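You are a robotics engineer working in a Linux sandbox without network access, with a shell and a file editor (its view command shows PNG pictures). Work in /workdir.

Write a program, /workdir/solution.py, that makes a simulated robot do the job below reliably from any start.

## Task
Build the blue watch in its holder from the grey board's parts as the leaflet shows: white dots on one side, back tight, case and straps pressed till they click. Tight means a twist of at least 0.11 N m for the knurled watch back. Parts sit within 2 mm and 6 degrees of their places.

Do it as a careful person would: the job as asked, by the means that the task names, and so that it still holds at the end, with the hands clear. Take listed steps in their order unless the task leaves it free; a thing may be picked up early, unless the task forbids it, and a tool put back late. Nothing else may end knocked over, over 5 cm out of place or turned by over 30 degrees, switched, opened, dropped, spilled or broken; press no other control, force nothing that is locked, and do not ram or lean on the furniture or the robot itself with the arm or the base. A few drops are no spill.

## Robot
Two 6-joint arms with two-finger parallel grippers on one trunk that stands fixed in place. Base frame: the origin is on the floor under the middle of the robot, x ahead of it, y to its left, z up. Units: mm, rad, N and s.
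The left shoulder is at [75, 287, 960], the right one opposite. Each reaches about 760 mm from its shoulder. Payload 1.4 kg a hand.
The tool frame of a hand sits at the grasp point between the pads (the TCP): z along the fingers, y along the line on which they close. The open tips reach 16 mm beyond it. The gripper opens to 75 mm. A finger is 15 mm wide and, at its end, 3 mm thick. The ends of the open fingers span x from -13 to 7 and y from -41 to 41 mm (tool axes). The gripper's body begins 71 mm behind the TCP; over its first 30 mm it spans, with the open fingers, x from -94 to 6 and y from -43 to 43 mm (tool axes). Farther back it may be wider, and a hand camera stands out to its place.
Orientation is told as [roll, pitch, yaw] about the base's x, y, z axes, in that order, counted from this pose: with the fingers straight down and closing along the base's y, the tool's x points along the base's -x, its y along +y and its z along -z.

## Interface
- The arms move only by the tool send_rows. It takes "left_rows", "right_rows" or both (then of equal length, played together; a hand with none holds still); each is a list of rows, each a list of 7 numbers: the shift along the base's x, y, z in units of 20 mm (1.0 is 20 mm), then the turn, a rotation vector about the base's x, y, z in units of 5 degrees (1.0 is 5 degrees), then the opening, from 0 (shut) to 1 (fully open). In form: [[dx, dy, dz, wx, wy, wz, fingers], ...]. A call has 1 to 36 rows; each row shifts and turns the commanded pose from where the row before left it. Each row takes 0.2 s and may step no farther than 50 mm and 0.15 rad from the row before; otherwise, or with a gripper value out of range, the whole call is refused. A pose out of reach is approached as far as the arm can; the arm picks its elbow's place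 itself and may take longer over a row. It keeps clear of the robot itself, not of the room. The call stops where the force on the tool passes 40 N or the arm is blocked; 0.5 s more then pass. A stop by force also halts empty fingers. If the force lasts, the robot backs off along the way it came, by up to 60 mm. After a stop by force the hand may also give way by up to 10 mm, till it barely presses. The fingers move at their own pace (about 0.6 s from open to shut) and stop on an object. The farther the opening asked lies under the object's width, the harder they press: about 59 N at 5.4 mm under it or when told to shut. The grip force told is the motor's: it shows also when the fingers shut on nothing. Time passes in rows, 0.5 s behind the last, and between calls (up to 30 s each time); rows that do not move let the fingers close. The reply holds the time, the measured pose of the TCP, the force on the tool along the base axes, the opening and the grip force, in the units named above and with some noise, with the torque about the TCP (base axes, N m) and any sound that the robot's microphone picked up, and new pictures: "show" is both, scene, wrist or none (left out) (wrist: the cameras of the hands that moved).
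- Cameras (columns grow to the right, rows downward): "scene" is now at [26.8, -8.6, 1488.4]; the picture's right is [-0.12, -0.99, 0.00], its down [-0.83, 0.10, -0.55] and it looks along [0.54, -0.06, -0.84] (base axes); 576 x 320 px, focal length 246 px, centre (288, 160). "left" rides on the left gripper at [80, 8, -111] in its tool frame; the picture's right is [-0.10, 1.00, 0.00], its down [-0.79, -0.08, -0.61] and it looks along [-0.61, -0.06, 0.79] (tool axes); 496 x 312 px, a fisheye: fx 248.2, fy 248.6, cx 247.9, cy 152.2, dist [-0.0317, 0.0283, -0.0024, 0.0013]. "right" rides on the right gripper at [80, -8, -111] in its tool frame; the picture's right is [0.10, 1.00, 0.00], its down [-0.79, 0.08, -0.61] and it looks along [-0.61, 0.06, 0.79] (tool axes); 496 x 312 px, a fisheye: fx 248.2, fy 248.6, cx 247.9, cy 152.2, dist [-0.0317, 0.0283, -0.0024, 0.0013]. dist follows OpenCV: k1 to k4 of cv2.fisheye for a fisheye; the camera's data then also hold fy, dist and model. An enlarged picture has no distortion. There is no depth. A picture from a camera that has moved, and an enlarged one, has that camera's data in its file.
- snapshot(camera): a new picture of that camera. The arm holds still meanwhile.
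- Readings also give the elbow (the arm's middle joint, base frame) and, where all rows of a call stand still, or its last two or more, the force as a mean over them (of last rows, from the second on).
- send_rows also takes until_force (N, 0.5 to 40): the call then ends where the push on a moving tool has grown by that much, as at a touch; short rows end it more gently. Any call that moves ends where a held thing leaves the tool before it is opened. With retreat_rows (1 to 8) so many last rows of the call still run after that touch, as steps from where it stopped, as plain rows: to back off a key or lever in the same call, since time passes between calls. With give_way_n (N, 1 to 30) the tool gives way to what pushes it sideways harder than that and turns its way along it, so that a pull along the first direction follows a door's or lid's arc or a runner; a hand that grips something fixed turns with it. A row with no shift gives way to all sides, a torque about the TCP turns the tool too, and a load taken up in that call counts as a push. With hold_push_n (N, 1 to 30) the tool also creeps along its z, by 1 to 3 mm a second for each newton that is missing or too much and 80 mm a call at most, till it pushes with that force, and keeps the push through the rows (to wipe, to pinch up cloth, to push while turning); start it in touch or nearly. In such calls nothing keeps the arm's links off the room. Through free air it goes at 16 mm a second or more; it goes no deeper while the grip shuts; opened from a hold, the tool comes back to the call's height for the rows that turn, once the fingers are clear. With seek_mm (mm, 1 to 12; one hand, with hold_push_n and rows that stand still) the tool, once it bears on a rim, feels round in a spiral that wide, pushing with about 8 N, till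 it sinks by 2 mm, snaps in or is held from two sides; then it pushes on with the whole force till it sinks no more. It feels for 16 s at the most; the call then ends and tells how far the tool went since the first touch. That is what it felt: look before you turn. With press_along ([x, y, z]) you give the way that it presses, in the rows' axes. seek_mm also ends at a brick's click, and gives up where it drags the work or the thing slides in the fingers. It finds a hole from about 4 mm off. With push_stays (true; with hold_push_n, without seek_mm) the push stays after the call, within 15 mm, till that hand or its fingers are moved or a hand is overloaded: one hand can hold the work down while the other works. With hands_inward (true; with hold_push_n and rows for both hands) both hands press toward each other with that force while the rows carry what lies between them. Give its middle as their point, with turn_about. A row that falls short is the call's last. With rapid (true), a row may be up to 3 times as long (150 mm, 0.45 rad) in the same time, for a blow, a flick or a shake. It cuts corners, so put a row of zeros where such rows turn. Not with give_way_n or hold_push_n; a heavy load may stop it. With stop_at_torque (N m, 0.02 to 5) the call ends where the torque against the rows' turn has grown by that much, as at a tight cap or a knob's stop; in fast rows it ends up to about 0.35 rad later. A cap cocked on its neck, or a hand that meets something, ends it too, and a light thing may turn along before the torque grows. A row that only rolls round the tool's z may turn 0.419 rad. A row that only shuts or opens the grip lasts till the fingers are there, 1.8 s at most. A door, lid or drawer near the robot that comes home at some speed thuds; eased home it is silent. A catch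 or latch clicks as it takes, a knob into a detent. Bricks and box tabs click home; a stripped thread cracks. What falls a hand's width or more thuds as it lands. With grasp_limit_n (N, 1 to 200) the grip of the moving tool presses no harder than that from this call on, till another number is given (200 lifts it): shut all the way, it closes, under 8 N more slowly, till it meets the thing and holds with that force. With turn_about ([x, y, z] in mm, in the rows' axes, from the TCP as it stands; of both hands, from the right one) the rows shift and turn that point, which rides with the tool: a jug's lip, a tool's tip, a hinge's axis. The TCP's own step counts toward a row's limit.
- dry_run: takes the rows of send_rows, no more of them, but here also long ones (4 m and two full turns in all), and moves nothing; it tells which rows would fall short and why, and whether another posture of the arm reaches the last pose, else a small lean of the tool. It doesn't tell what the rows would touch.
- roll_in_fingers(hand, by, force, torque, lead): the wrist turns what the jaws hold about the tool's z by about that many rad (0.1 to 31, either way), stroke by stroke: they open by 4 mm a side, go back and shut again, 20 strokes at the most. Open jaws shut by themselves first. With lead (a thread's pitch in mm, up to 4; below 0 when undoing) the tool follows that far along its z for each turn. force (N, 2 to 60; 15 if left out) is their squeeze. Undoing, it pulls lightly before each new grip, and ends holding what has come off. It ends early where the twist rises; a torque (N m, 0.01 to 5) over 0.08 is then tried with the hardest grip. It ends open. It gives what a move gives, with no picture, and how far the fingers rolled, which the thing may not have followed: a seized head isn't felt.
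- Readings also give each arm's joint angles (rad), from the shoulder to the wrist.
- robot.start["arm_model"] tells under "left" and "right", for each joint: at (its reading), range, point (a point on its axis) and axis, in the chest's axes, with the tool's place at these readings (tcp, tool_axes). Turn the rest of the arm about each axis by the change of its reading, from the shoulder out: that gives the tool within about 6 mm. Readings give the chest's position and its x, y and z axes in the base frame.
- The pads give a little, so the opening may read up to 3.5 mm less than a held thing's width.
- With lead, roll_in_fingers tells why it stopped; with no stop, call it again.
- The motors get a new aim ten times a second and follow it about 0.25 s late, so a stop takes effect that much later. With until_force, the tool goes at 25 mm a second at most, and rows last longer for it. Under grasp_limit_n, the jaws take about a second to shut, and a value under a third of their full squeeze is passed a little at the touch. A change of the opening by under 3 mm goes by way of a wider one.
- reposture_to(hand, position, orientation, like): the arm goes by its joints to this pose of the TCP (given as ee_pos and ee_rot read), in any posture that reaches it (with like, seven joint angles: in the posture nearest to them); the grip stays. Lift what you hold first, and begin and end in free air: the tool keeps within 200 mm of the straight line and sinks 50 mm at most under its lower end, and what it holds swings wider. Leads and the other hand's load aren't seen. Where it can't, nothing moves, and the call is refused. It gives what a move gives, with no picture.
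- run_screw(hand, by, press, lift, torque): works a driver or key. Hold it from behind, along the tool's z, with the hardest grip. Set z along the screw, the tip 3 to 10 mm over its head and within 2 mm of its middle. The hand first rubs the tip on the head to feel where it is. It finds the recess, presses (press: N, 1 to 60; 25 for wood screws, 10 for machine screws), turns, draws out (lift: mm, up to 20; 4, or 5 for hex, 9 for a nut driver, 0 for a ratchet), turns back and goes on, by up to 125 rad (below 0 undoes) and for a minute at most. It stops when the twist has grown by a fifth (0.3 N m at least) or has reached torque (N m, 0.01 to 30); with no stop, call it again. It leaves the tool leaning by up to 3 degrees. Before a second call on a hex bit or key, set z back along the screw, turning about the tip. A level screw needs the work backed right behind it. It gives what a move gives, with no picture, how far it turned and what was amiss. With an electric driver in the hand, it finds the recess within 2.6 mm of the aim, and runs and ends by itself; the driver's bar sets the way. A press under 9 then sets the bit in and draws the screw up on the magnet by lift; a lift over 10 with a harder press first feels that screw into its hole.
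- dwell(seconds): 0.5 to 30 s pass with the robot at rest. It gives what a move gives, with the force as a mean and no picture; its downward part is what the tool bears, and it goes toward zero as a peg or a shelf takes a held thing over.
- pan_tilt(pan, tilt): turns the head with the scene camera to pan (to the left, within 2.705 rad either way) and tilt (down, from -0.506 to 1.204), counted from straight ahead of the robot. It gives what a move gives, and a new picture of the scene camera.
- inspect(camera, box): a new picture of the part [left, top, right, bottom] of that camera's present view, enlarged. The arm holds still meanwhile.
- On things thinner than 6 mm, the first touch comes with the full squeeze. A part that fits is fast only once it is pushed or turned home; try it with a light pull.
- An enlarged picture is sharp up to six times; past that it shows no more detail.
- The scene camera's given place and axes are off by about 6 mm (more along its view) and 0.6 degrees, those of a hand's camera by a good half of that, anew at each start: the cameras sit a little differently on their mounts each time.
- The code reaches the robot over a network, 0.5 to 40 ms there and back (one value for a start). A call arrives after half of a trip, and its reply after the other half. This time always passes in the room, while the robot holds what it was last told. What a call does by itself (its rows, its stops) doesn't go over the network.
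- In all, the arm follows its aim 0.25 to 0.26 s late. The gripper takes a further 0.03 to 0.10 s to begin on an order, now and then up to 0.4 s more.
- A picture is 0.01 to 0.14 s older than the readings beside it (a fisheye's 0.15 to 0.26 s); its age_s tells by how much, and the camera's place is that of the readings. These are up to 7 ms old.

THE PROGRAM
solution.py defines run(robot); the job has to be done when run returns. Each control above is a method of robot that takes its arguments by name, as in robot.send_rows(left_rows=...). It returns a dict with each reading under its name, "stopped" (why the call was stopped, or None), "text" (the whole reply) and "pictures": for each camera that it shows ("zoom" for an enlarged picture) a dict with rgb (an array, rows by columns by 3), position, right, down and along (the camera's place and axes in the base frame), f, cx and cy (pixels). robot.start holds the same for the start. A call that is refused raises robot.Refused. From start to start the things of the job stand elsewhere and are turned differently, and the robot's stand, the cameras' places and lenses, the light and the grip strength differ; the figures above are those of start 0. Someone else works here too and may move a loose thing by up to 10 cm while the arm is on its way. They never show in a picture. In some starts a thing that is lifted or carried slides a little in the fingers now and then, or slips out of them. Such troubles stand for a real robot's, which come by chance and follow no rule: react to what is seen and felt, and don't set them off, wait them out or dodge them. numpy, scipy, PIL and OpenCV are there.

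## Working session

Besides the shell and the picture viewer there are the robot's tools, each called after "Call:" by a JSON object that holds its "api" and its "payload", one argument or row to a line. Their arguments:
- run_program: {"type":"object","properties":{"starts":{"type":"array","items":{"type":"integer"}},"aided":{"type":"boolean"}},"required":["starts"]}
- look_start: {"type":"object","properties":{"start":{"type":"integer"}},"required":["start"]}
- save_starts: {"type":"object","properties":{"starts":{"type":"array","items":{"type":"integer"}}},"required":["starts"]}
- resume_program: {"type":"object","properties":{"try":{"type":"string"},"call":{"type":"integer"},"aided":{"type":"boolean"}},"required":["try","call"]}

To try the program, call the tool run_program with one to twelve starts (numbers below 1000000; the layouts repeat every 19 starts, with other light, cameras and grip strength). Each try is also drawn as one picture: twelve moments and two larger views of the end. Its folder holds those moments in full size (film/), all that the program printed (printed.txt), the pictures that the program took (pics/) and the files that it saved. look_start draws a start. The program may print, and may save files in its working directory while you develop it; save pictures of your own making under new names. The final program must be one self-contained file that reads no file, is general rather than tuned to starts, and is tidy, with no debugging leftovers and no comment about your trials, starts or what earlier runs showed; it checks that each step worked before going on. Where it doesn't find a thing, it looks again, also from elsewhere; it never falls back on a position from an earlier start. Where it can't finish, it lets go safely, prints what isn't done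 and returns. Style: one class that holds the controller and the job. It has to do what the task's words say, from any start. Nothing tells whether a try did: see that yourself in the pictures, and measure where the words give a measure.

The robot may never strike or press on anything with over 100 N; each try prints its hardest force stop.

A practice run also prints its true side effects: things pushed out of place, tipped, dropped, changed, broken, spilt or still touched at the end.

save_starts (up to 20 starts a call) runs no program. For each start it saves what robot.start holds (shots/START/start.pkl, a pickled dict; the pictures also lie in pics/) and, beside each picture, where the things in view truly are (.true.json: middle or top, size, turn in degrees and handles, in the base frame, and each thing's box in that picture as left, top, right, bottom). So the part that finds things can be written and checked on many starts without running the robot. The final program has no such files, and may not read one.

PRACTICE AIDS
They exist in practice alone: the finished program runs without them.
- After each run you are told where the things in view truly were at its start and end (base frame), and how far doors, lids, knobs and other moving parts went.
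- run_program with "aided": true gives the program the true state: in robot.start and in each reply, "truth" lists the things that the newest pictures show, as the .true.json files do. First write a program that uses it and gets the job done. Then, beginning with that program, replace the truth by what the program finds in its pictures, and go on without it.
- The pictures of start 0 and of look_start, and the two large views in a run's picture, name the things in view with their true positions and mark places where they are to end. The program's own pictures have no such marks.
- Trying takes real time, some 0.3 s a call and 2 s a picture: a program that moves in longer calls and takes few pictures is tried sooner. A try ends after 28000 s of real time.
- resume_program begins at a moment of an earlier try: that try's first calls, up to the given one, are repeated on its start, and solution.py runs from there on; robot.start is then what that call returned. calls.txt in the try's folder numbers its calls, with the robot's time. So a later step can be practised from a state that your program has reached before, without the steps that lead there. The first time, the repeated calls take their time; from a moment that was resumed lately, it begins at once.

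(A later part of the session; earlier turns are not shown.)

```bash
cd /workdir && sed -n 248,266p src/d_job.py; echo ......; sed -n 520,880p src/d_job.py
```

```text
    def scene_view(self, centre, width):
        """The scene camera's enlarged picture, so many of its pixels wide, around a point."""
        whole = self.scene_picture
        size = np.array(whole['rgb'].shape[1::-1])
        x, y, z = apply(inv(camera_pose(whole)), np.array([centre], float))[0]
        extent = size * width / size[0]
        corner = np.clip(np.array([whole['cx'], whole['cy']]) + whole['f'] * np.array([x, y]) / z - extent / 2, 0, size - extent)
        picture = self.call('inspect', camera='scene', box=np.r_[corner, corner + extent].tolist())['pictures']['zoom']
        return make_view(picture, camera_pose(picture) @ pose((0, 0, self.scene_error)), IN_THE_OPEN)

    def hand_view(self, hand, centre, radius, masked=True, gloom=IN_SHADE):
        """A hand camera's enlarged picture of a ball around a point."""
        whole, tool = self.robot.start['pictures'][hand], self.tool(hand)
        camera = tool @ self.mounts[hand]
        size = np.array(whole['rgb'].shape[1::-1])
        ray = apply(inv(camera), np.array([centre], float))[0]
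        aside = ray[:2] / norm(ray[:2]) * np.arctan2(norm(ray[:2]), ray[2])
        extent = np.clip(2 * whole['f'] * np.arctan(radius / norm(ray)), size[0] / 6, size[1])
......
        points = apply(tools, hand_points(PARTS[name].width + SPARE)) + (0, 0, 3)
        return (30 * ramp(self.clearance(points, (name,)), 2, -3) + 2 * ramp(self.clearance(points + (0, 0, 8), (name,)), 9, 2)
                + 10 * ramp(self.clearance(points[:, -len(HAND_BODY):], ()), 25, 0))

    def at_seat(self, name, turns):
        """Poses of the left tool on a seated part, turned against the holder by some angles, and their costs."""
        ways = lattice(np.array(turns) - yaw_of(PARTS[name].seat), range(0, -26, -5))
        tools = np.array([grasp(name, PARTS[name].grip, *way) for way in ways])
        return tools, (ways[:, 1] / 20) ** 2 + self.strain('left', self.seat(name) @ tools)

    def grasps(self, hand, name):
        """The ways in which a hand can hold a part, as poses of the tool on it, and their costs."""
        spec = PARTS[name]
        if hand == 'right':
            ways = lattice(spec.turns, range(-35, 26, 5))
            return np.array([grasp(name, spec.middle, *way) for way in ways]), (ways[:, 1] / 20) ** 2
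        tools, cost = self.at_seat(name, [-90])
        turns = [0] if SHAPES[name].turns else spec.turns
        return np.vstack([pose(yaw=turn) @ tools for turn in turns]), np.tile(cost, len(turns))

    def relays(self, name):
        """Free poses for a part on the table, and what it costs to get it from each into the left hand."""
        rows = lattice(self.edge + np.array([22, 30, 45, 65, 90]), [self.places['board'][1, 3] - 210, *spread(180, 20)],
                       range(0, 360, 15))
        spots = np.array([pose((x, y, TABLE), yaw) for x, y, yaw in rows]) @ pose((0, -PARTS[name].middle, 0))
        outline = apply(spots, thinned(SHAPES[name].edges[:, :3], 80))
        room, brink = self.clearance(outline, (name,)), outline[..., 0].min(-1) - self.edge
        free = (room > 11) & (brink > 0)
        spots, cost = spots[free], (4 * ramp(room, 30, 11) ** 2 + 4 * ramp(brink, 20, 0) ** 2)[free]
        tools, grasp_cost = self.grasps('left', name)
        direct = cost + (grasp_cost + self.strain('left', spots[:, None] @ tools)).min(1)
        tools, grasp_cost = self.grasps('right', name)
        strain = self.strain('right', spots[:, None] @ tools)
        regrasped = cost + 8 + (grasp_cost + strain + (strain + direct[:, None]).min(0)).min(1)
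        return spots, np.minimum(np.minimum(direct, regrasped), cost + 60)

    def plan(self, hand, name):
        """The best grasp on a part where it lies, and its cost."""
        tools, cost = self.grasps(hand, name)
        goals = self.places[name] @ tools
        cost = cost + self.strain(hand, goals) + self.crowding(name, goals)
        for missed in self.misses:
            cost += 12 * (np.abs(goals[:, :3, 1] @ missed[:3, 1]) > 0.94) * (norm(goals[:, :3, 3] - missed[:3, 3], axis=1) < 20)
        if hand == 'right' and cost.min() < np.inf:
            tools, cost = tools[cost < np.inf], cost[cost < np.inf]
            spots, onward = self.relays(name)
            cost += (onward[:, None] + self.strain(hand, spots[:, None] @ tools)).min(0)
        return tools[cost.argmin()], cost.min()

    # ---- handling

    def grip(self, hand, name, goal):
        """Shuts the fingers if the hand has got near enough to its goal, and tells whether they hold a loose part."""
        miss = (goal - self.tool(hand))[:3, 3]
        self.relax(hand)
        if norm(miss[:2]) < 5 and abs(miss[2]) < 5:
            self.set_fingers(hand, 0.0)
            if abs(self.reply[hand + '_width'] - PARTS[name].width + 1.5) < 3 and not self.clicked:
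                return True
            self.let_go(hand, name)
        return False

    def take(self, hand, name):
        """Grips a lying part and lifts it, unless it turns out to lie the other way round."""
        self.openings[hand] = PARTS[name].width + SPARE
        bearings, supposed, tool = self.errors[hand], self.places[name], None
        for height, reach in ((45, 25), (14, 8)):
            best, cost = self.plan(hand, name)
            tool = best if cost < np.inf else tool
            if tool is None:
                raise RuntimeError(f'the {hand} hand cannot get at the {name}')
            self.travel(hand, raised(self.places[name] @ tool, height))
            if not self.see(hand, name, reach):
                self.misses.append(self.places[name] @ tool)
                raise RuntimeError(f'the {name} is not where it was')
            if supposed[:3, 0] @ self.places[name][:3, 0] < 0:
                self.errors[hand] = bearings
                return
        goal = self.places[name] @ tool
        if self.crowding(name, goal[None])[0] > 5:
            self.set_fingers(hand, PARTS[name].width + 4)
        self.settle(hand, raised(goal, 4), 1.2, 2)
        self.settle(hand, goal, 1.0, 0.8)
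        if not self.grip(hand, name, goal):
            self.misses.append(goal)
            raise RuntimeError(f'the {hand} hand missed the {name}')
        where = inv(self.tool(hand)) @ self.places.pop(name)
        centred = pose((0, -where[1, 3], 0)) @ where
        if not SHAPES[name].turns:
            centred = centred @ pose(yaw=yaw_of(inv(centred) @ DOWN) + 90)
        self.held = SimpleNamespace(hand=hand, name=name, pose=centred)
        self.rise(hand, CARRY_HEIGHT)
        self.errors[hand] = bearings

    def let_go(self, hand, name):
        self.held = None
        self.set_fingers(hand, PARTS[name].width + SPARE - 2)

    def put_down(self):
        """Sets the held part on the table, feeling for it, and takes the hand out of the way."""
        hand, name = self.held.hand, self.held.name
        spots, cost = self.relays(name)
        tools = spots @ inv(self.held.pose)
        spot = spots[(cost + self.strain(hand, tools) + self.crowding(name, tools)).argmin()]
        self.travel(hand, raised(spot, 30) @ inv(self.held.pose))
        self.see_held(self.hand_view(hand, (self.tool(hand) @ self.held.pose)[:3, 3], SHAPES[name].size))
        self.settle(hand, raised(spot, 12) @ inv(self.held.pose), 2, 3)
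        for _ in range(8):
            before = self.tool(hand)
            self.move(hand, raised(before, -5), pace=3, still=1)
            if before[2, 3] - self.tool(hand)[2, 3] < 2 and self.push(hand) > 0.6 * TOUCH:
                break
        self.relax(hand)
        where = self.tool(hand) @ self.held.pose
        self.let_go(hand, name)
        self.places[name] = raised(flattened(where), TABLE)
        self.park(hand)
        self.spot_near(name, self.scene_view(spot[:3, 3], 40 + SHAPES[name].size * 1.4), self.places[name], 15)
        self.correct(hand, pose(np.clip((self.places[name] - where)[:3, 3], -ARM_DOUBT, ARM_DOUBT)))

    def fetch(self, name):
        """Gets a part into the left hand, by way of the right one where that is needed."""
        if name not in self.places:
            raise RuntimeError(f'the {name} is not to be seen')
        for count in range(6):
            cost = self.plan('left', name)[1]
            direct = count > 2 or cost < DIRECT or cost < self.plan('right', name)[1] + 4
            self.park('right' if direct else 'left')
            self.take('left' if direct else 'right', name)
            if self.held and direct:
                return
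            if self.held:
                self.put_down()
        raise RuntimeError(f'the {name} does not get into the left hand')

    # ---- building

    def entry(self):
        """The height over its seat at which the held part, or the fingers around it, meet the watch."""
        spec = PARTS[self.held.name]
        tips = apply(inv(self.held.pose), on_fingers(FINGER_SECTIONS[0], spec.width))[..., 2].min()
        if tips < -3.5:
            raise RuntimeError(f'the {self.held.name} has slid in the fingers')
        return spec.entry + (max(0.3 - tips, 0) if spec.kind == 'sunk' else 0)

    def aim(self, name):
        """Brings the held part to rest just over what guides it into its seat."""
        spec, gap = PARTS[name], 2.3
        degrees = np.array([2.3, 2.3, 1.8 if SHAPES[name].turns else 10])
        catching = self.seat(name)[2, 3] + spec.entry - 1 if spec.kind == 'screws' else 0.0    # a thread takes hold down there
        self.see_watch(name, 15)
        for count in range(12):
            play, height = spec.play + 0.06 * count, self.entry() + gap
            limits = (0.8 * play, 1.3, degrees) if count else (1.2, 1.5, 0.8)
            goal = raised(self.seat(name), height if count else height + 1) @ inv(self.held.pose)
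            settled = self.settle('left', goal, *limits, self.held.pose[:3, 3], floor=catching, tries=12)
            if self.push('left') > TOUCH / 2:
                gap = min(gap + 0.8, 4.5)
            elif not settled and gap < 3.5:
                gap += 0.4
            self.see_watch(name, 5)
            where = self.tool('left') @ self.held.pose
            miss = difference(where, self.seat(name))
            aimed = norm(miss[:2]) < play and miss[2] < height + 2.2 and norm(np.degrees(miss[3:]) / degrees) < 1.1
            if aimed or self.clicked or where[2, 3] < catching and norm(miss[:2]) < 2.5:
                return
            if self.touching('left'):
                self.rise('left', self.tool('left')[2, 3] + 10)
        raise RuntimeError(f'the {name} does not come to rest over its seat')

    def drop_in(self, name):
        """Lets the held part go over its seat. After a mishap there it may have slipped in, or caught on the watch."""
        held = self.held
        self.travel('left', raised(self.seat(name), PARTS[name].entry + 14) @ inv(held.pose))
        try:
            self.aim(name)
        except RuntimeError:
            miss = difference(self.tool('left') @ held.pose, self.seat(name))
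            near = norm(miss[:2]) < 4 and miss[2] < PARTS[name].entry + 6
            if not (self.clicked or near and (PARTS[name].proud or not self.held)):
                raise
        self.relax('left')
        self.let_go('left', name)
        self.built[name] = np.eye(4)

    def examine(self, name):
        """Looks from two sides at a part that was put in, and tells its pose."""
        thing, spec, views = SHAPES[name], PARTS[name], []
        self.rise('left', CARRY_HEIGHT)
        self.openings['left'] = 65.0
        for yaw, back in ((-20, 35), (-90, 0)):
            over = self.places['holder'] @ pose(spec.seat[:3, 3] * (1, 0.5, 0) + (0, 0, 62), yaw)
            self.travel('left', over @ pose((-back, 0, 0), pitch=-5) @ DOWN)
            views.append(self.see_watch(name, 12))
        seat = self.seat(name)
        others, yaws = self.hiding(seat, name), spread(20, 10) if thing.turns and spec.kind == 'sunk' else [0]
        guesses = [seat @ pose((0, 0, z), yaw) for z in {0.0, spec.proud} for yaw in yaws]
        seated, score = search(views, thing, guesses, 1.5, (1, 1, 1, 1, 1, 2), others, 1)
        if self.clicked:
            return seated
        guesses = [seat @ pose((0, 0, z), yaw, pitch, roll)
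                   for z in (2, 5, 8) for yaw in yaws for pitch in spread(8, 8) for roll in spread(8, 8)]
        where, score = better((seated, score + 0.03), search(views, thing, guesses, 8, (2, 2, 2, 4, 4, 4), others))
        if score < 1.15:
            del self.built[name]
            raise RuntimeError(f'the {name} is not to be seen in the holder')
        return facing(views, thing, where, others)

    def in_seat(self, name, where, fastened, count):
        """Whether a part lies in its seat, ready to be fastened if it needs that. Less is asked with each attempt."""
        spec, miss = PARTS[name], difference(where, self.seat(name))
        if spec.kind == 'sunk':
            limits = np.array([1.9, 0.75, LEVEL, 1.7]) + count * np.array([0, 0.015, 0.04, 0.12])
        else:
            limits = (1.9, spec.proud + (2.2 if spec.kind == 'clicks' and not fastened else 1.2), 3.4, 5)
        return all(np.array([norm(miss[:2]), miss[2], tilt_of(where), abs(np.degrees(miss[5]))]) < limits)

    def bear_down(self, name, tool, force):
        """Lowers the left tool through a pose over a part's seat till it meets a force, or the part clicks.

        Only the shoulder turns, which leaves the other joints stuck where they were aimed.
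        """
        self.travel('left', raised(self.seat(name) @ tool, 9))
        for reach in (12, 5):
            self.see_watch(name, reach)
            self.settle('left', self.seat(name) @ tool, 0.6, 2, above=4)
        for _ in range(28):
            if self.clicked or self.push('left') > force:
                break
            self.follow('left', [self.joints('left') + (0, 0.008, 0, 0, 0, 0)], still=1)

    def press(self, name, height, force):
        """Presses with the fingertips on a part that stands so high over its seat."""
        spec = PARTS[name]
        top, self.openings['left'], turns = spec.press
        tools, cost = self.at_seat(name, turns)
        self.bear_down(name, raised(tools[cost.argmin()], top + height - spec.tips), force)

    def pinch(self, where):
        """Frees a display that is wedged in the case: a light grip on the block on its back sets it level."""
        corner = pose(apply(where, np.array([[0.6, 7.0, 7.6]]))[0], yaw_of(where) - 90, -30)
        tool = inv(self.seat('display')) @ corner @ DOWN @ pose((-6.3, 0, -16))
        self.openings['left'] = 19.5
        self.bear_down('display', tool, 3.5)
        if self.tool('left')[2, 3] < (self.seat('display') @ tool)[2, 3] - 0.3:
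            self.set_fingers('left', 0.0, 7, grasp_limit_n=12)
            self.set_fingers('left', 19.5, grasp_limit_n=200)

    def nudge(self, name, where, force):
        """Presses on a part that lies askew in the case, and rubs it toward its low side or turns it true."""
        miss, downhill = difference(where, self.seat(name)), where[:2, 2]
        self.press(name, miss[2] + 10 * norm(downhill), force)
        start, centre = self.tool('left'), pose(where[:3, 3])
        if tilt_of(where) > LEVEL:
            change = pose((*(5 * downhill / norm(downhill)), 0))
        else:
            change = pose((*-miss[:2], 0), -1.4 * (np.degrees(miss[5]) + np.sign(miss[5])) * SHAPES[name].turns)
        for _ in range(9 if tilt_of(where) > LEVEL else 2):
            self.move('left', centre @ change @ inv(centre) @ start, pace=1.5, still=1)
            if (self.tool('left') @ inv(start) @ centre - centre)[:2, 3] @ change[:2, 3] > 15:
                break

    def stroke(self):
        """Grips the back and turns it, bearing down on it, till the twist rises; tells the angle turned."""
        bearing = np.degrees(np.arctan2(*(self.seat('back')[:3, 3] - ARM_BASE['left'])[1::-1]))
        tool = pose((0, 0, 3.6), bearing + STROKE / 2 - yaw_of(self.seat('back')), STROKE_LEAN) @ DOWN @ pose((-1.5, 0, -16))
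        self.openings['left'] = PARTS['back'].width + SPARE
        self.travel('left', raised(self.seat('back') @ tool, 14))
        self.see_watch('back', 12)
        self.settle('left', raised(self.seat('back') @ tool, 3), 1, 1.5)
        self.see_watch('back', 5)
        self.settle('left', self.seat('back') @ tool, 0.7, 0.8, 1.0)
        if not self.grip('left', 'back', self.seat('back') @ tool):
            raise RuntimeError('the left hand missed the back')
        start, centre = self.tool('left'), pose(self.seat('back')[:3, 3])
        path = [self.joints_for('left', centre @ pose(yaw=-turn) @ inv(centre) @ start) for turn in np.linspace(0, STROKE, 34)]
        self.follow('left', path, still=1, hold_push_n=3, press_along=[0, 0, -1], stop_at_torque=TWIST)
        turned, stop = (yaw_of(start @ inv(self.tool('left'))) + 60) % 360 - 60, str(self.reply['stopped'])
        self.openings['left'] = PARTS['back'].width + SPARE
        self.move('left', raised(self.tool('left'), 20), pace=5)
        return turned if 'torque' in stop else STROKE

    def screw(self):
        """Turns the back till the twist has ended two strokes running at their start, or till the fingers must be slipping."""
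        turns = []
        while sum(turns) < 7 * STROKE and len(turns) < 14 and (len(turns) < 2 or turns[-2] > 15 or turns[-1] > 6):
            turns.append(self.stroke())

    def mount(self, name):
        """Does one step of the leaflet, going on from where an earlier attempt at it ended."""
        spec, fastened = PARTS[name], False
        for count in range(13):
            if name not in self.built:
                self.fetch(name)
                self.drop_in(name)
                fastened = False
            where = self.examine(name)
            right, miss = self.clicked or self.in_seat(name, where, fastened, count), difference(where, self.seat(name))
            if right and name == 'case':
                self.case_shift = flattened(inv(self.places['holder']) @ where)
            if right and 'strap' in name:
                self.built[name] = flattened(inv(self.seat(name)) @ where)
            if self.clicked or right and (not spec.proud or fastened and miss[2] < 0.2 + 0.05 * count):
                return
            if right and spec.kind == 'clicks':
                self.press(name, max(miss[2], spec.proud), HARDEST_PRESS)
            elif right:
                self.screw()
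            elif name == 'display' and LEVEL < tilt_of(where) < 9 and norm(miss[:2]) < 2.5 and count % 4 < 3:
                self.pinch(where)
            elif spec.kind in ('sunk', 'screws') and norm(miss[:2]) < 6:
                self.nudge(name, where, 4 + 2 * (count % 3))
            else:
                del self.built[name]
                self.places[name] = where
            fastened = right
            self.relax('left')
        raise RuntimeError(f'the {name} does not go home')

    def take_stock(self):
        """Frees the hands, and finds the things and the arms' true poses anew."""
        self.survey()
        if self.held:
            self.put_down()
        for hand in HANDS:
            self.calibrate(hand)
        self.spot_on_rests()
        for name in PARTS:
            if name not in self.built and name not in self.places:
                self.spot(name)

    def withdraw(self):
        """Puts down what is still held and takes both hands away."""
        for _ in range(3):
            try:
                if self.held:
                    self.put_down()
                for hand in HANDS:
                    self.park(hand)
                return
            except (RuntimeError, self.robot.Refused) as mishap:
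                print(f'While withdrawing, {mishap}.')

    def build(self):
        for _ in range(10):
            try:
                self.take_stock()
                while self.todo:
                    self.mount(self.todo[0])
                    self.todo, self.clicked = self.todo[1:], False
                break
            except (RuntimeError, self.robot.Refused) as mishap:
                print(f'Looking again, since {mishap}.')
        self.withdraw()
        print(f'Not done: {", ".join(self.todo)}.' if self.todo else 'The watch is built.')


def run(robot):
    WatchBuilder(robot).build()
```

```bash
cd /workdir && cat x13.py; echo ------; cat t63.py; echo -----; cat t64.py; echo ----; cat hooks.py; cat x0.py
```

```text
def state(b, tag, look=True):
    if look: b.hand_view('left', b.seat('back')[:3, 3], 62)
    n = b.robot.n
    log('  ST', tag, *[(TRUTH[TN[k]][2] if TN[k] in TRUTH and TRUTH[TN[k]][0] == n else 'nan') for k in ('case', 'display', 'ring', 'back')], b.reply['left_width'], b.reply['left_grasp_force'], b.reply['left_ft_torque'][2], b.reply['t'])
def stroke2(self, gentle, way=-1):
    bearing = np.degrees(np.arctan2(*(self.seat('back')[:3, 3] - ARM_BASE['left'])[1::-1]))
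    tool = pose((0, 0, 3.6), bearing - way * STROKE / 2 - yaw_of(self.seat('back')), STROKE_LEAN) @ DOWN @ pose((-1.5, 0, -16))
    self.openings['left'] = PARTS['back'].width + SPARE
    self.travel('left', raised(self.seat('back') @ tool, 14))
    self.see_watch('back', 12); state(self, 'above', False)
    self.settle('left', raised(self.seat('back') @ tool, 3), 1, 1.5)
    self.see_watch('back', 5)
    self.settle('left', self.seat('back') @ tool, 0.7, 0.8, 1.0)
    self.relax('left')
    log('  STROKE', int(gentle), way)
    if gentle:
        self.set_fingers('left', 0.0, 3, grasp_limit_n=4); log('   w', self.reply['left_width'], self.reply['left_grasp_force'], self.reply['t'])
        for _ in range(4):
            if self.reply['left_width'] < 42.5: break
            self.set_fingers('left', 0.0, 2, grasp_limit_n=4); log('   w', self.reply['left_width'], self.reply['left_grasp_force'], self.reply['t'])
        self.set_fingers('left', 0.0, 2, grasp_limit_n=200)
    else: self.set_fingers('left', 0.0, grasp_limit_n=200)
    state(self, 'closed')
    start, centre = self.tool('left'), pose(self.seat('back')[:3, 3])
    path = [self.joints_for('left', centre @ pose(yaw=way * turn) @ inv(centre) @ start) for turn in np.linspace(0, STROKE, 34)]
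    self.follow('left', path, still=1, hold_push_n=3, press_along=[0, 0, -1], **(dict(stop_at_torque=TWIST) if way < 0 else {}))
    turned, stop = (yaw_of(start @ inv(self.tool('left'))) + 60) % 360 - 60, str(self.reply['stopped'])
    state(self, 'turned')
    if gentle:
        for f in (12, 2): self.set_fingers('left', 0.0, 2, grasp_limit_n=f); log('   eased', self.reply['left_width'], self.reply['left_grasp_force'], self.reply['left_ft_torque'][2])
        self.set_fingers('left', PARTS['back'].width + SPARE, 2)
    self.openings['left'] = PARTS['back'].width + SPARE
    self.move('left', raised(self.tool('left'), 20), pace=5)
    turned = turned if 'torque' in stop else STROKE
    log('  DID', round(turned)); return turned
def screw2(b, gentle):
    turns = []
    while len(turns) < 12 and (len(turns) < 2 or turns[-2] > 15 or turns[-1] > 6): turns.append(stroke2(b, gentle))
def run(robot):
    b = WatchBuilder(Spy(robot)); b.todo = b.todo[:4]; b.withdraw = lambda: None
    in_seat = b.in_seat; b.in_seat = lambda name, where, f, c: in_seat(name, levelled(where) @ pose(yaw=-yaw_of(where) + yaw_of(b.seat(name))) if name == 'display' and tilt_of(where) < LEVEL else where, f, c)
    try:
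        b.build(); b.todo = ['back']; b.fetch('back'); b.drop_in('back')
        g = int(abs(b.places['board'][1, 3]) * 100) % 2
        screw2(b, g)
        while True:
            g = 1 - g
            stroke2(b, g, 1); screw2(b, g)
    except RuntimeError as e: builtins.print('mishap', e); log('MISHAP', e)
    except Abort: builtins.print('dev abort'); log('ABORT')
LIMIT[0] = 1500
------
import glob,re,sys,numpy as np, collections
D=collections.defaultdict(list)
for f in sorted(glob.glob(f'runs/{sys.argv[1]}_start*/dev.txt')):
    prev=None; g=None; s=f.split('/')[1][9:]+':'; seq=[]
    for l in open(f):
        w=l.split()
        if w[:1]==['STROKE']: g=int(w[1]); way=int(w[2]); s+=' '+'sgh'[g]+('u' if way>0 else '')
        if w[:1]==['DID']: s+=f'({w[1]})'
        if w[:1]==['ST']:
            v=np.array(w[2:5],float)
            if prev is not None and g is not None:
                d=(v-prev+180)%360-180; D[g,w[1]].append(d)
                s+={'closed':'','turned':',','above':''}[w[1]]+('?' if np.isnan(d[1]) else f'{d[1]:+.0f}' if d[1] else '.')
            prev=v
    print(s)
for k in sorted(D):
    d=np.array(D[k]); print(k,len(d),'n',(~np.isnan(d)).sum(0),'mean',np.nanmean(d,0).round(2),'msq',np.nanmean(d**2,0).round(2),'rel',np.nanmean((d[:,1:]-d[:,:1])**2,0).round(2))
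-----
import glob,re,sys,numpy as np, collections
for f in sorted(glob.glob(f'runs/{sys.argv[1]}_start*/dev.txt')):
    s=f.split('/')[1][9:]+':'; r='   ring'; r0=None
    for l in open(f):
        w=l.split()
        if w[:1]==['STROKE']: s+=' '+('u' if int(w[2])>0 else 'sgh'[int(w[1])])
        if w[:1]==['ST']:
            v=np.array(w[2:5],float)
            s+={'closed':'','turned':',','above':','}[w[1]]+f'{v[1]-v[0]:.0f}'
    print(s)
----


# ============ dev hooks
import pickle, os, time, sys, traceback, builtins
np.set_printoptions(suppress=True, linewidth=200, precision=2)
LOG = open('dev.txt', 'w'); NPIC = [0]; TRUTH = {}; DEEP = False; T0 = time.time()
def log(*a): builtins.print(*a, file=LOG, flush=True)
MISHAPS = [0, 6]; LIMIT = [3200]
class Abort(Exception): pass
def print(*a):
    builtins.print(*a); log('PRINT', *a); MISHAPS[0] += a[0].startswith('Looking')
    if MISHAPS[0] >= MISHAPS[1]: raise Abort
def fmt(M): return f'{M[:3, 3].round(2)} rpy{Rotation.from_matrix(M[:3, :3]).as_euler("xyz", degrees=True).round(1)}'
def draw(view, thing, where, others, col=(0, 255, 0)):
    if not hasattr(view, 'im'): view.im = np.clip(255 * (view.image / 255.)**.8, 0, 255).astype('u1'); NPIC[0] += 1; view.n = NPIC[0]; view.rec = []
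    e = thing.edges[unhidden(view, thing, where, thing.edges[:, :3], others)]
    uv = project(view, apply(inv(view.camera) @ where, e[:, :3]))
    for u in uv[in_picture(view, uv)]: cv2.circle(view.im, tuple(np.round(u * 16).astype(int)), 6, col, -1, cv2.LINE_AA, 4)
    os.makedirs('v', exist_ok=True); cv2.imwrite(f'v/{view.n:03}.jpg', view.im[:, :, ::-1], [1, 92])
NAMES = {id(v): k for k, v in SHAPES.items()}
_search = search
def search(views, thing, guesses, reach, doubt, others=(), tries=3, window=1.5):
    t = time.time(); where, score = _search(views, thing, guesses, reach, doubt, others, tries, window); t = time.time() - t
    for view in views:
        draw(view, thing, where, others, (0, 255, 0) if NAMES.get(id(thing)) not in ('holder', 'board') else (255, 0, 255))
        view.rec.append(dict(name=NAMES.get(id(thing)), where=where, camera=view.camera.copy(), guesses=guesses, reach=reach, doubt=doubt, tries=tries, score=score, others=[(NAMES.get(id(o)), w) for o, w in others]))
        pickle.dump(dict(image=view.image.astype('u1'), f=view.f, centre=view.centre, clear=view.clear, rec=view.rec), open(f'v/{view.n:03}.pkl', 'wb'))
    log(f'   {[v.n for v in views]} search {NAMES.get(id(thing))} n={len(guesses)} r={reach} score {score:.2f} {fmt(where)} moved {(where - guesses[len(guesses) // 2])[:3, 3].round(2)} {t:.1f}s')
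    return where, score
_finger_shift = finger_shift
def finger_shift(*a): r = _finger_shift(*a); log('   fingers', r[0], round(r[1], 2)); return r
class Spy:
    def __init__(s, robot): s.r = robot; s.start = robot.start; s.Refused = robot.Refused; s.n = 0
    def __getattr__(s, k):
        def f(**kw):
            o = getattr(s.r, k)(**kw); s.n += 1
            if (o.get('t') or 0) > LIMIT[0]: raise Abort
            for t in o.get('truth') or []:
                if isinstance(t, dict): TRUTH[t['name']] = (s.n, t.get('centre'), t.get('yaw'), t.get('tilt'))
            snd = {a: b for a, b in o.items() if not a.startswith(('left_', 'right_', 'chest', 'head pan', 'left joints', 'right joints')) and a not in ('stopped', 'text', 't', 'pictures', 'truth')}
            if k in ('inspect', 'snapshot') and 'heard' not in o: return o
            snd = {a[:40]: str(b)[:90] for a, b in snd.items()}
            if kw.get('grasp_limit_n') == 12: log('  PINCH w', o['left_width'], o['left_grasp_force'], o['left_wrist_force'])
            if 'stop_at_torque' in kw: log('  twist', o['left_ft_torque'], o['left_width'], o['left_grasp_force'])
            if o.get('stopped') or snd or k not in ('send_rows', 'inspect', 'pan_tilt'): log(f'  call {s.n} {k} t={o.get("t")}', 'stopped:', str(o.get('stopped'))[:120], snd, o.get('left_wrist_force'))
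            return o
        return f
TN = {'holder': 'watch holder', 'board': 'watch kit board', 'bezel': 'orange bezel', 'case': 'blue watch case', 'display': 'round display board', 'ring': 'yellow retaining ring', 'back': 'knurled watch back', 'buckle strap': 'buckle strap', 'holed strap': 'holed strap'}
def traced(name):
    f = getattr(WatchBuilder, name)
    def g(self, *a, **k):
        n0 = self.robot.n
        if name not in ('settle', 'see_watch', 'let_go', 'plan'): log(f'{name}', *[x if isinstance(x, str) else round(x, 1) for x in a if isinstance(x, (str, int, float))], f'@call {n0} t={self.reply["t"]} real {time.time() - T0:.0f}')
        if name == 'let_go': hand = a[0]; t0 = self.tool(hand); log('  release', fmt(t0 @ self.held.pose) if self.held else self.reply[hand + '_width'], 'F', self.push(hand))
        r = f(self, *a, **k)
        if name == 'let_go': log('  moved in release', (difference(self.tool(hand), t0) * [1, 1, 1, 57, 57, 57]).round(1))
        if name == 'see_watch': log('  seen', rel(self, a[0]) if self.held else '', 'case', fmt(self.case_shift))
        if name == 'settle' and a[2] < 1.6 and self.robot.n > n0: at = pose(a[5] if len(a) > 5 else (0, 0, 16)); log(f'  settle {r} in {self.robot.n - n0}: miss {difference(a[1] @ at, self.tool(a[0]) @ at) * [1, 1, 1, 57, 57, 57]} F {self.push(a[0])}')
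        if name == 'take' and not self.held: log('  FLIPPED', a[1])
        if name == 'take' and self.held: log('  held', fmt(self.held.pose), 'w', self.reply[self.held.hand + '_width'], self.reply[self.held.hand + '_grasp_force'], 'tool', fmt(self.tool(self.held.hand) @ DOWN), 'true', TRUTH.get(TN[a[1]]))
        if name == 'calibrate': log('  errors', self.errors[a[0]] * [1, 1, 1, 57.3, 57.3, 57.3], 'mount', self.mounts[a[0]][:3, 3])
        if name == 'stroke': log('  turned', round(r), {k: TRUTH.get(TN[k], [0])[1:] for k in ('holder', 'case', 'display', 'back')})
        if name in ('screw', 'withdraw', 'mount'): log('  TRUTH', {k: TRUTH.get(TN[k]) for k in ['holder', *self.built]})
        if name == 'survey': log('  scene error', round(self.scene_error, 1), fmt(self.places['holder']), fmt(self.places['board']))
        if name == 'put_down': log('  bearings', self.errors['right'][:3])
        if name == 'plan': log('  plan', a[0], round(r[1], 1))
        if name == 'examine': log('  RESULT', self.in_seat(a[0], r, False, 0), (difference(r, self.seat(a[0])) * [1, 1, 1, 57, 57, 57]).round(1), 'true', TRUTH.get(TN[a[0]]))
        if name == 'pinch': log('  pinched', self.reply['left_wrist_force'], 'tip', fmt(inv(self.seat('display')) @ self.tool('left') @ pose((6.3, 0, 16)) @ DOWN))
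        if name in ('press', 'nudge'):
            if DEEP: self.send('left', [np.zeros(6)] * 2); self.see_watch(a[0], 8)
            log('  clicked', self.clicked, 'F', self.reply['left_wrist_force'], 'tip', fmt(inv(self.seat(a[0])) @ self.tool('left') @ pose((.6, 0, 16)) @ DOWN))
        return r
    setattr(WatchBuilder, name, g)
for n in 'survey spot calibrate take put_down drop_in examine nudge pinch see_watch settle let_go press screw stroke withdraw plan mount'.split(): traced(n)
def rel(b, name):
    d = difference(b.tool('left') @ b.held.pose, b.seat(name)); return d * [1, 1, 1, 57.3, 57.3, 57.3]
def shot(b, tag, cam='left', centre=None, radius=45):
    c = b.places['holder'][:3, 3] + (0, 0, 20) if centre is None else centre
    v = b.scene_view(c, 96) if cam == 'scene' else b.hand_view(cam, c, radius)
    NPIC[0] += 1; os.makedirs('v', exist_ok=True); v.n = NPIC[0]; v.im = np.clip(255 * (v.image / 255.)**.7, 0, 255).astype('u1'); v.rec = [dict(name='holder', where=b.places['holder'], camera=v.camera.copy())]
    cv2.imwrite(f'v/{v.n:03}.jpg', v.im[:, :, ::-1], [1, 92]); pickle.dump(dict(image=v.image.astype('u1'), f=v.f, centre=v.centre, clear=v.clear, rec=v.rec), open(f'v/{v.n:03}.pkl', 'wb')); log(f'   [{v.n}] shot {tag}')
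    return v
def views(b, tag, far=False):
    c = b.places['holder'][:3, 3] + (0, 0, 22); b.openings['left'] = 75.
    for yaw, lean, back, up in ((-90, 0, 0, 40), (-90, -30, 25, 50), (-10, -20, 15, 45), (60, -20, 15, 45), (60, 10, 0, 40)):
        b.travel('left', pose(c - back * pose(yaw=yaw)[:3, 0] + (0, 0, up), yaw, lean) @ DOWN); b.send('left', [np.zeros(6)] * 2)
        v = shot(b, tag, radius=105 if far else 55); b.register('left', 'holder', v, 12, 2.5)
_follow = WatchBuilder.follow; JL = open('joints.txt', 'w')
def follow(self, hand, path, *a, **k):
    q = self.joints(hand); r0 = np.delete(self.reply[hand + '_joint angles'], 2); _follow(self, hand, path, *a, **k); r1 = np.delete(self.reply[hand + '_joint angles'], 2)
    builtins.print(self.robot.n, hand[0], *(f'{x * 1000:.1f}' for x in np.r_[path[-1] - q, (r1 - r0) * ([-1, 1, 1, 1, 1, 1] if hand == 'left' else [1, 1, 1, 1, -1, -1])]), *self.reply[hand + '_wrist_force'], *self.reply[hand + '_ee_pos'], file=JL, flush=True)
WatchBuilder.follow = follow
def run(robot):
    try: WatchBuilder(Spy(robot)).build()
    except Abort: builtins.print('dev abort'); log('ABORT')
```

```bash
cd /workdir && cp -r src tmp/src_ctx14 && cat src/a_geometry.py src/b_shapes.py
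```

```text
"""Builds the blue watch in its holder.

The scene camera finds the things roughly. The right hand brings each part to a spot that both
arms reach, and the left hand puts it into the holder. All fine work is steered by fitting the
known outlines of holder, parts and fingers to enlarged pictures of the hand cameras.
Lengths are in mm. Poses are 4 x 4 matrices; a thing's frame sits in the middle of its underside.
"""
from types import SimpleNamespace

import cv2
import numpy as np
from numpy.linalg import inv, norm
from scipy.optimize import least_squares
from scipy.spatial.transform import Rotation


# ---------------------------------------------------------------------------------- geometry

def pose(place=(0, 0, 0), yaw=0.0, pitch=0.0, roll=0.0):
    """A pose from a place and angles in degrees."""
    matrix = np.eye(4)
    matrix[:3, :3] = Rotation.from_euler('xyz', [roll, pitch, yaw], degrees=True).as_matrix()
    matrix[:3, 3] = place
    return matrix


def from_twist(twist):
    matrix = np.eye(4)
    matrix[:3, :3] = Rotation.from_rotvec(twist[3:]).as_matrix()
    matrix[:3, 3] = twist[:3]
    return matrix


def difference(goal, start):
    """The shift and the rotation vector, in base axes, that lead from one pose to another."""
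    turn = Rotation.from_matrix(goal[:3, :3] @ start[:3, :3].T).as_rotvec()
    return np.r_[goal[:3, 3] - start[:3, 3], turn]


def apply(matrix, points):
    return points @ np.swapaxes(matrix[..., :3, :3], -1, -2) + matrix[..., None, :3, 3]


def raised(matrix, height):
    return pose((0, 0, height)) @ matrix


def yaw_of(matrix):
    return np.degrees(np.arctan2(matrix[1, 0], matrix[0, 0]))


def tilt_of(matrix):
    return np.degrees(np.arccos(np.clip(matrix[2, 2], -1, 1)))


def levelled(matrix):
    return pose(matrix[:3, 3], yaw_of(matrix))


def flattened(matrix):
    return pose((*matrix[:2, 3], 0), yaw_of(matrix))


def lattice(*axes):
    return np.stack(np.meshgrid(*axes, indexing='ij'), -1).reshape(-1, len(axes)).astype(float)


def spread(reach, step):
    """Evenly spaced values from -reach to reach, zero among them."""
    count = int(round(reach / step))
    return np.arange(-count, count + 1) * step


# -------------------------------------------------------------------------------- kinematics

DOWN = pose(pitch=180)                      # the tool with its fingers straight down
ARM_BASE = {'left': np.array([60.0, 300, 960]), 'right': np.array([60.0, -300, 960])}
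SHOULDER, UPPER_ARM, FOREARM, ELBOW_BEND, WRIST = 20.0, 264.0, 252.2, 0.241, 74.0
WRIST_TO_TCP = np.array([44.0, 0, 166.4])
WRIST_LIMITS = np.array([1.536, 1.536, 2.059])

NO_ERROR = np.zeros(6)                      # how an arm stands off its readings: a shift, and offsets of the wrist joints


def forward(hand, q, error=NO_ERROR):
    """The tool's pose for the joints (azimuth, shoulder, elbow, wrist pitch, roll and yaw)."""
    q = q + np.r_[0, 0, 0, error[3:]]
    pitch, forearm = q[1] + q[2] + q[3] - np.pi, q[1] + q[2] - ELBOW_BEND
    out = SHOULDER + UPPER_ARM * np.sin(q[1]) + FOREARM * np.sin(forearm) - WRIST * np.sin(pitch)
    up = UPPER_ARM * np.cos(q[1]) + FOREARM * np.cos(forearm) - WRIST * np.cos(pitch)
    wrist = from_twist(np.r_[out, 0, up, Rotation.from_euler('YXZ', [pitch, q[4], q[5]]).as_rotvec()])
    return pose(ARM_BASE[hand] + error[:3], np.degrees(q[0])) @ wrist @ DOWN @ pose(WRIST_TO_TCP)


def inverse(hand, tools, error=NO_ERROR, reserve=0.0):
    """The joints for one or many tool poses, and by how much the arm could stretch farther.

    The joints leave the arm at least a reserve to stretch, even if they then fall short.
    """
    axes = tools[..., :3, :3]
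    x, y, z = np.moveaxis(tools[..., :3, 3] - axes @ WRIST_TO_TCP - ARM_BASE[hand] - error[:3], -1, 0)
    azimuth = np.arctan2(y, x)
    cos, sin = np.cos(azimuth)[..., None], np.sin(azimuth)[..., None]
    axes = axes @ DOWN[:3, :3]
    ahead, across = cos * axes[..., 0, :] + sin * axes[..., 1, :], cos * axes[..., 1, :] - sin * axes[..., 0, :]
    pitch = np.arctan2(ahead[..., 2], axes[..., 2, 2])
    roll, yaw = -np.arcsin(across[..., 2]), np.arctan2(across[..., 0], across[..., 1])
    out, up = np.hypot(x, y) - SHOULDER + WRIST * np.sin(pitch), z + WRIST * np.cos(pitch)
    spare = UPPER_ARM + FOREARM - np.hypot(out, up)
    span = UPPER_ARM + FOREARM - np.maximum(spare, reserve)
    bend = np.arccos(np.clip((span ** 2 - UPPER_ARM ** 2 - FOREARM ** 2) / (2 * UPPER_ARM * FOREARM), -1, 1))
    shoulder = np.arctan2(out, up) - np.arctan2(FOREARM * np.sin(bend), UPPER_ARM + FOREARM * np.cos(bend))
    elbow = bend + ELBOW_BEND
    q = np.stack([azimuth, shoulder, elbow, pitch + np.pi - shoulder - elbow, roll, yaw], -1)
    return q - np.r_[0, 0, 0, error[3:]], spare


# ------------------------------------------------------------------------------------ shapes

def box(x, y, z, edges='tbv', colour=None):
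    """A block over three ranges. Its edges that show: t(op), b(ottom), v(ertical)."""
    low, high = np.sort(np.array([x, y, z], float), 1).T
    return SimpleNamespace(radius=None, low=low, high=high, edges=edges, colour=colour)


def tube(radius, z, bore=0.0, at=(0, 0), edges='tbi', colour=None):
    """An upright cylinder. Its circles that show: t(op), b(ottom), i and j (the bore's top and bottom)."""
    at = np.array(at, float)
    return SimpleNamespace(radius=radius, bore=bore, at=at, low=np.r_[at - radius, z[0]],
                           high=np.r_[at + radius, z[1]], edges=edges, colour=colour)


def distance(solids, points):
    """How far points lie outside a group of solids; below zero inside."""
    nearest = np.full(points.shape[:-1], np.inf)
    for solid in solids:
        gaps = np.maximum(solid.low - points, points - solid.high)
        if solid.radius:
            gaps[..., 0] = norm(points[..., :2] - solid.at, axis=-1) - solid.radius
            gaps[..., 1] = solid.bore - solid.radius - gaps[..., 0] if solid.bore else -np.inf
        nearest = np.minimum(nearest, norm(np.maximum(gaps, 0), axis=-1) + np.minimum(gaps.max(-1), 0))
    return nearest


def shadowed(solids, eye, points, margin):
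    """Which points the solids, grown by a margin, hide from the eye."""
    rays = eye - points + 1e-9
    hidden = np.zeros(len(points), bool)
    for solid in solids:
        if solid.high[2] - solid.low[2] < 0.3:
            continue
        a, b = (solid.low - margin - points) / rays, (solid.high + margin - points) / rays
        enter, leave = np.maximum(np.minimum(a, b).max(1), 0), np.minimum(np.maximum(a, b).min(1), 1)
        hit = leave > enter
        if solid.radius:
            start, way = points[:, :2] - solid.at, rays[:, :2]
            closest = np.clip(-(start * way).sum(1) / (way * way).sum(1), enter, leave)
            r0, r1, r2 = (norm(start + t[:, None] * way, axis=1) for t in (closest, enter, leave))
            hit &= (r0 < solid.radius + margin) & (np.maximum(r1, r2) > solid.bore - margin)
        hidden |= hit
    return hidden


def along_lines(lines, step):
    """Points along pairs of ends, each followed by its direction."""
    rows = [np.zeros((0, 6))]
    for a, b in np.array(lines, float):
        count = max(1, int(norm(b - a) / step))
        share = (np.arange(count)[:, None] + 0.5) / count
        rows.append(np.c_[a + share * (b - a), np.tile((b - a) / norm(b - a), (count, 1))])
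    return np.vstack(rows)


def edge_points(solid, step):
    (x0, y0, z0), (x1, y1, z1) = solid.low, solid.high
    if solid.radius:
        circles = dict(t=(solid.radius, z1), b=(solid.radius, z0), i=(solid.bore, z1), j=(solid.bore, z0))
        rows = [np.zeros((0, 6))]
        for r, z in (circles[edge] for edge in solid.edges if circles[edge][0]):
            a = np.linspace(0, 2 * np.pi, max(16, int(2 * np.pi * r / step)), endpoint=False)
            rows.append(np.c_[solid.at + r * np.c_[np.cos(a), np.sin(a)], a * 0 + z, -np.sin(a), np.cos(a), a * 0])
        return np.vstack(rows)
    corners = [(x0, y0), (x1, y0), (x1, y1), (x0, y1)]
    lines = []
    for a, b in zip(corners, corners[1:] + corners[:1]):
        kinds = dict(t=(a + (z1,), b + (z1,)), b=(a + (z0,), b + (z0,)), v=(a + (z0,), a + (z1,)))
        lines += [kinds[edge] for edge in solid.edges]
    return along_lines(lines, step)


def thinned(rows, count):
    return rows[np.unique(np.linspace(0, len(rows) - 1, count).astype(int))] if len(rows) else rows


def shape(colour, solids, step=1.0, marks=(), contrast=0.5, turns=True):
    """A rigid thing with the points at which it shows edges and colours.

    Each of its paints is a weight, a colour and points. Its own colour counts for it on its top
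    faces and, by the given contrast, against it on the ground around it. Marks tell its ends apart.
    Sure is the score at which it cannot be mistaken, likely that which will do where it is expected;
    a pale thing is mistaken more easily.
    """
    low, high = np.min([s.low for s in solids], 0), np.max([s.high for s in solids], 0)
    border = 0.1 * (high - low)[:2].min()
    spots = lattice(*(np.linspace(a - 2 * border, b + 2 * border, 67) for a, b in zip(low[:2], high[:2])), [0])
    gap, coloured = np.full(len(spots), np.inf), np.zeros(len(spots), bool)
    for solid in sorted(solids, key=lambda s: s.high[2]):
        outside = distance([solid], np.c_[spots[:, :2], np.full(len(spots), solid.high[2])])
        coloured[outside <= 0], spots[outside <= 0, 2] = solid.colour is None, solid.high[2]
        gap = np.minimum(gap, outside)
    around = (gap > border) & (gap < 2 * border)
    paints = [(1.0, colour, thinned(spots[coloured], 61)), (-contrast, colour, thinned(spots[around], 41))]
    paints += [(weight, name, np.array([place], float)) for weight, name, place in marks]
    sure = 1.65 if colour == 'pale' else 1.35
    return SimpleNamespace(solids=solids, edges=np.vstack([edge_points(s, step) for s in solids]), paints=paints,
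                           low=low, high=high, size=(high - low)[:2].max(), turns=turns, sure=sure, likely=sure - 0.25)


def strap(length, extras, marks):
    """A strap's frame sits in its slot, and it runs along -y."""
    return shape('blue', [box((-9.95, 9.95), (-5.85, 6.05), (0, 4.4)), box((-9.34, 9.34), (-length, -6.6), (0, 3), 't'),
                          box((-5.22, 5.22), (-2.2, 2.2), (4.4, 4.41), 't', 'other')] + extras, marks=marks)


def knurled_back(z, colour=None):
    return [tube(18, (z, z + 2.4), edges='', colour=colour), tube(20.68, (z + 2.56, z + 6.09), edges='tb', colour=colour),
            tube(19.52, (z + 6.09, z + 7), edges='t', colour=colour), tube(12.95, (z + 7, z + 7.01), edges='t', colour=colour)]


ENDS = (-1, 1)
CORNERS = [(x, y) for x in ENDS for y in ENDS]
HOLES = np.arange(7) * 7 - 85.95
CASE = [tube(20.17, (4.19, 11.86), 18.57), tube(19.4, (0, 4.19), 18.57, edges=''),
        tube(18.57, (0, 1.32), 13.09, edges='i'), tube(13.09, (0, 1.22), edges='', colour='other'),
        tube(2.01, (9.54, 9.56), at=(0, -22.62), edges='t', colour='other'),
        *(box((-9.92, 9.92), (19.3 * y, 25.39 * y), (5.23, 9.54)) for y in ENDS),
        *(box((-7.95, 7.95), (25.39 * y, 35.38 * y), (4.45, 5.97)) for y in ENDS),
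        *(box((-4.6, 4.6), (30.56 * y, 33.58 * y), (5.97, 10.43), 't', 'other') for y in ENDS)]
NEST = [tube(27.03, (10.3, 13.44), edges='t'), tube(4.94, (10.3, 10.4), 3.56, (-22.1, -60.25), 'ti', 'other'),
        *(tube(2.93, (13.44, 15.7), at=(17.21 * x, 17.21 * y), edges='b') for x, y in CORNERS),
        *(tube(1.75, (15.7, 17.03), at=(17.21 * x, 17.21 * y), edges='t') for x, y in CORNERS),
        *(tube(1.6, (13.44, 24.2), at=(11.9 * x, 22.7 * y), edges='') for x, y in CORNERS),
        *(box((-5.98, 5.98), (23.5 * y, 35.38 * y), (10.3, 19.17), 'tv') for y in ENDS),
        *(box((-5.43, 5.43), (40 * y, 119.4 * y), (10.3, 21.2)) for y in ENDS)]
SHAPES = {
    'holder': shape('pale', [box((-34.63, 34.63), (-124, 124), (-1.7, 10.3), 't'), *NEST], 1.5,
                    [(0.1, 'dark', (-22.1 + 3 * x, -60.25 + 3 * y, 10.3)) for x, y in CORNERS]),
    'nest': shape('pale', NEST),        # the holder without its plate, whose bevel shows a second edge under glare
    'board': shape('pale', [
        box((-95, 95), (-125, 125), (0, 6), 't'), box((-93, -84), (28, 123), (6, 6.1), 't'),
        tube(12.5, (6, 14), at=(55.7, 0), edges='tb', colour='other')], 2.5, [(0.3, 'black', (55.7, 0, 14))]),
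    'leaflet': shape('pale', [box((0, 325), (-210, 210), (-1, 0), 't')], 8.0),
    'bezel': shape('orange', [tube(21.02, (0.2, 4.94), 19.67), tube(19.67, (0, 0.7), 15.43, edges='i'),
                              tube(15.43, (0, 0.6), edges='', colour='other')], turns=False),
    'case': shape('blue', CASE, marks=[(0.15, 'pale', (0, -22.62, 9.6)), (-0.15, 'pale', (0, 22.62, 9.6))]),
    'display': shape('pale', [
        tube(17.52, (2.3, 3.3), edges='t'), tube(16, (0, 2.3), edges=''),
        box((-5.46, 7.92), (-13.09, 7.42), (3.3, 7.89), 't'), box((-6.36, 8.58), (7.42, 13.71), (3.3, 7.89), 't', 'other'),
        tube(3.8, (3.3, 7.69), at=(-10.77, -0.95), edges='t', colour='other'),
        *(tube(0.9, (3.3, 3.32), at=pad, edges='t', colour='other') for pad in ((-13, 5.66), (-7.67, 7.32)))],
        marks=[(0.1, 'amber', (x, 10.5, 7.9)) for x in (-3, 1, 5)], contrast=0.0),
    'ring': shape('yellow', [tube(17.54, (0, 4.25), 15.93, edges='tbij')], turns=False),
    'back': shape('pale', knurled_back(0), contrast=0.0, turns=False),
    'closed case': shape('blue', CASE + knurled_back(9.56, 'other')),
    'buckle strap': strap(61.53, [tube(1.95, (3, 3.02), at=(0, -10.07), edges='t', colour='other'),
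                                  box((-11.02, 11.02), (-74.26, -61.53), (0, 3.05), 't', 'other')],
                          [(0.15, 'pale', (0, -10.07, 3)), (-0.3, 'blue', (0, -70, 3))]),
    'holed strap': strap(99.64, [tube(1.21, (3, 3.02), at=(0, y), edges='t', colour='other') for y in HOLES],
                         [(0.08, 'dark', (0, y, 3)) for y in HOLES] + [(0.2, 'dark', (0, 0, 4.4))]),
}

# One finger's outline as its camera sees it, and three sections through the finger, in tool axes
# with y counted from the pad.
FINGER_OUTLINE = np.array([(7, 15.8, -31.2), (6.8, 7.66, -11.3), (6.7, 2.97, 15.2), (6.5, 1.75, 16.6),
                           (6, 0, 16), (-4.8, 0, 15.85), (-26.8, 0, -11)])
FINGER_SECTIONS = np.array([[(x, y, z) for x in (back, 6.5) for y in (0, thickness)]
                            for back, thickness, z in ((-4.8, 3, 16), (-27, 7.7, -11), (-76, 32, -71))])


def on_fingers(points, width):
    """Points of one finger, mirrored onto both at this opening."""
    points = points + (0, width / 2, 0)
    return np.stack([points * (1, -1, 1), points])
```

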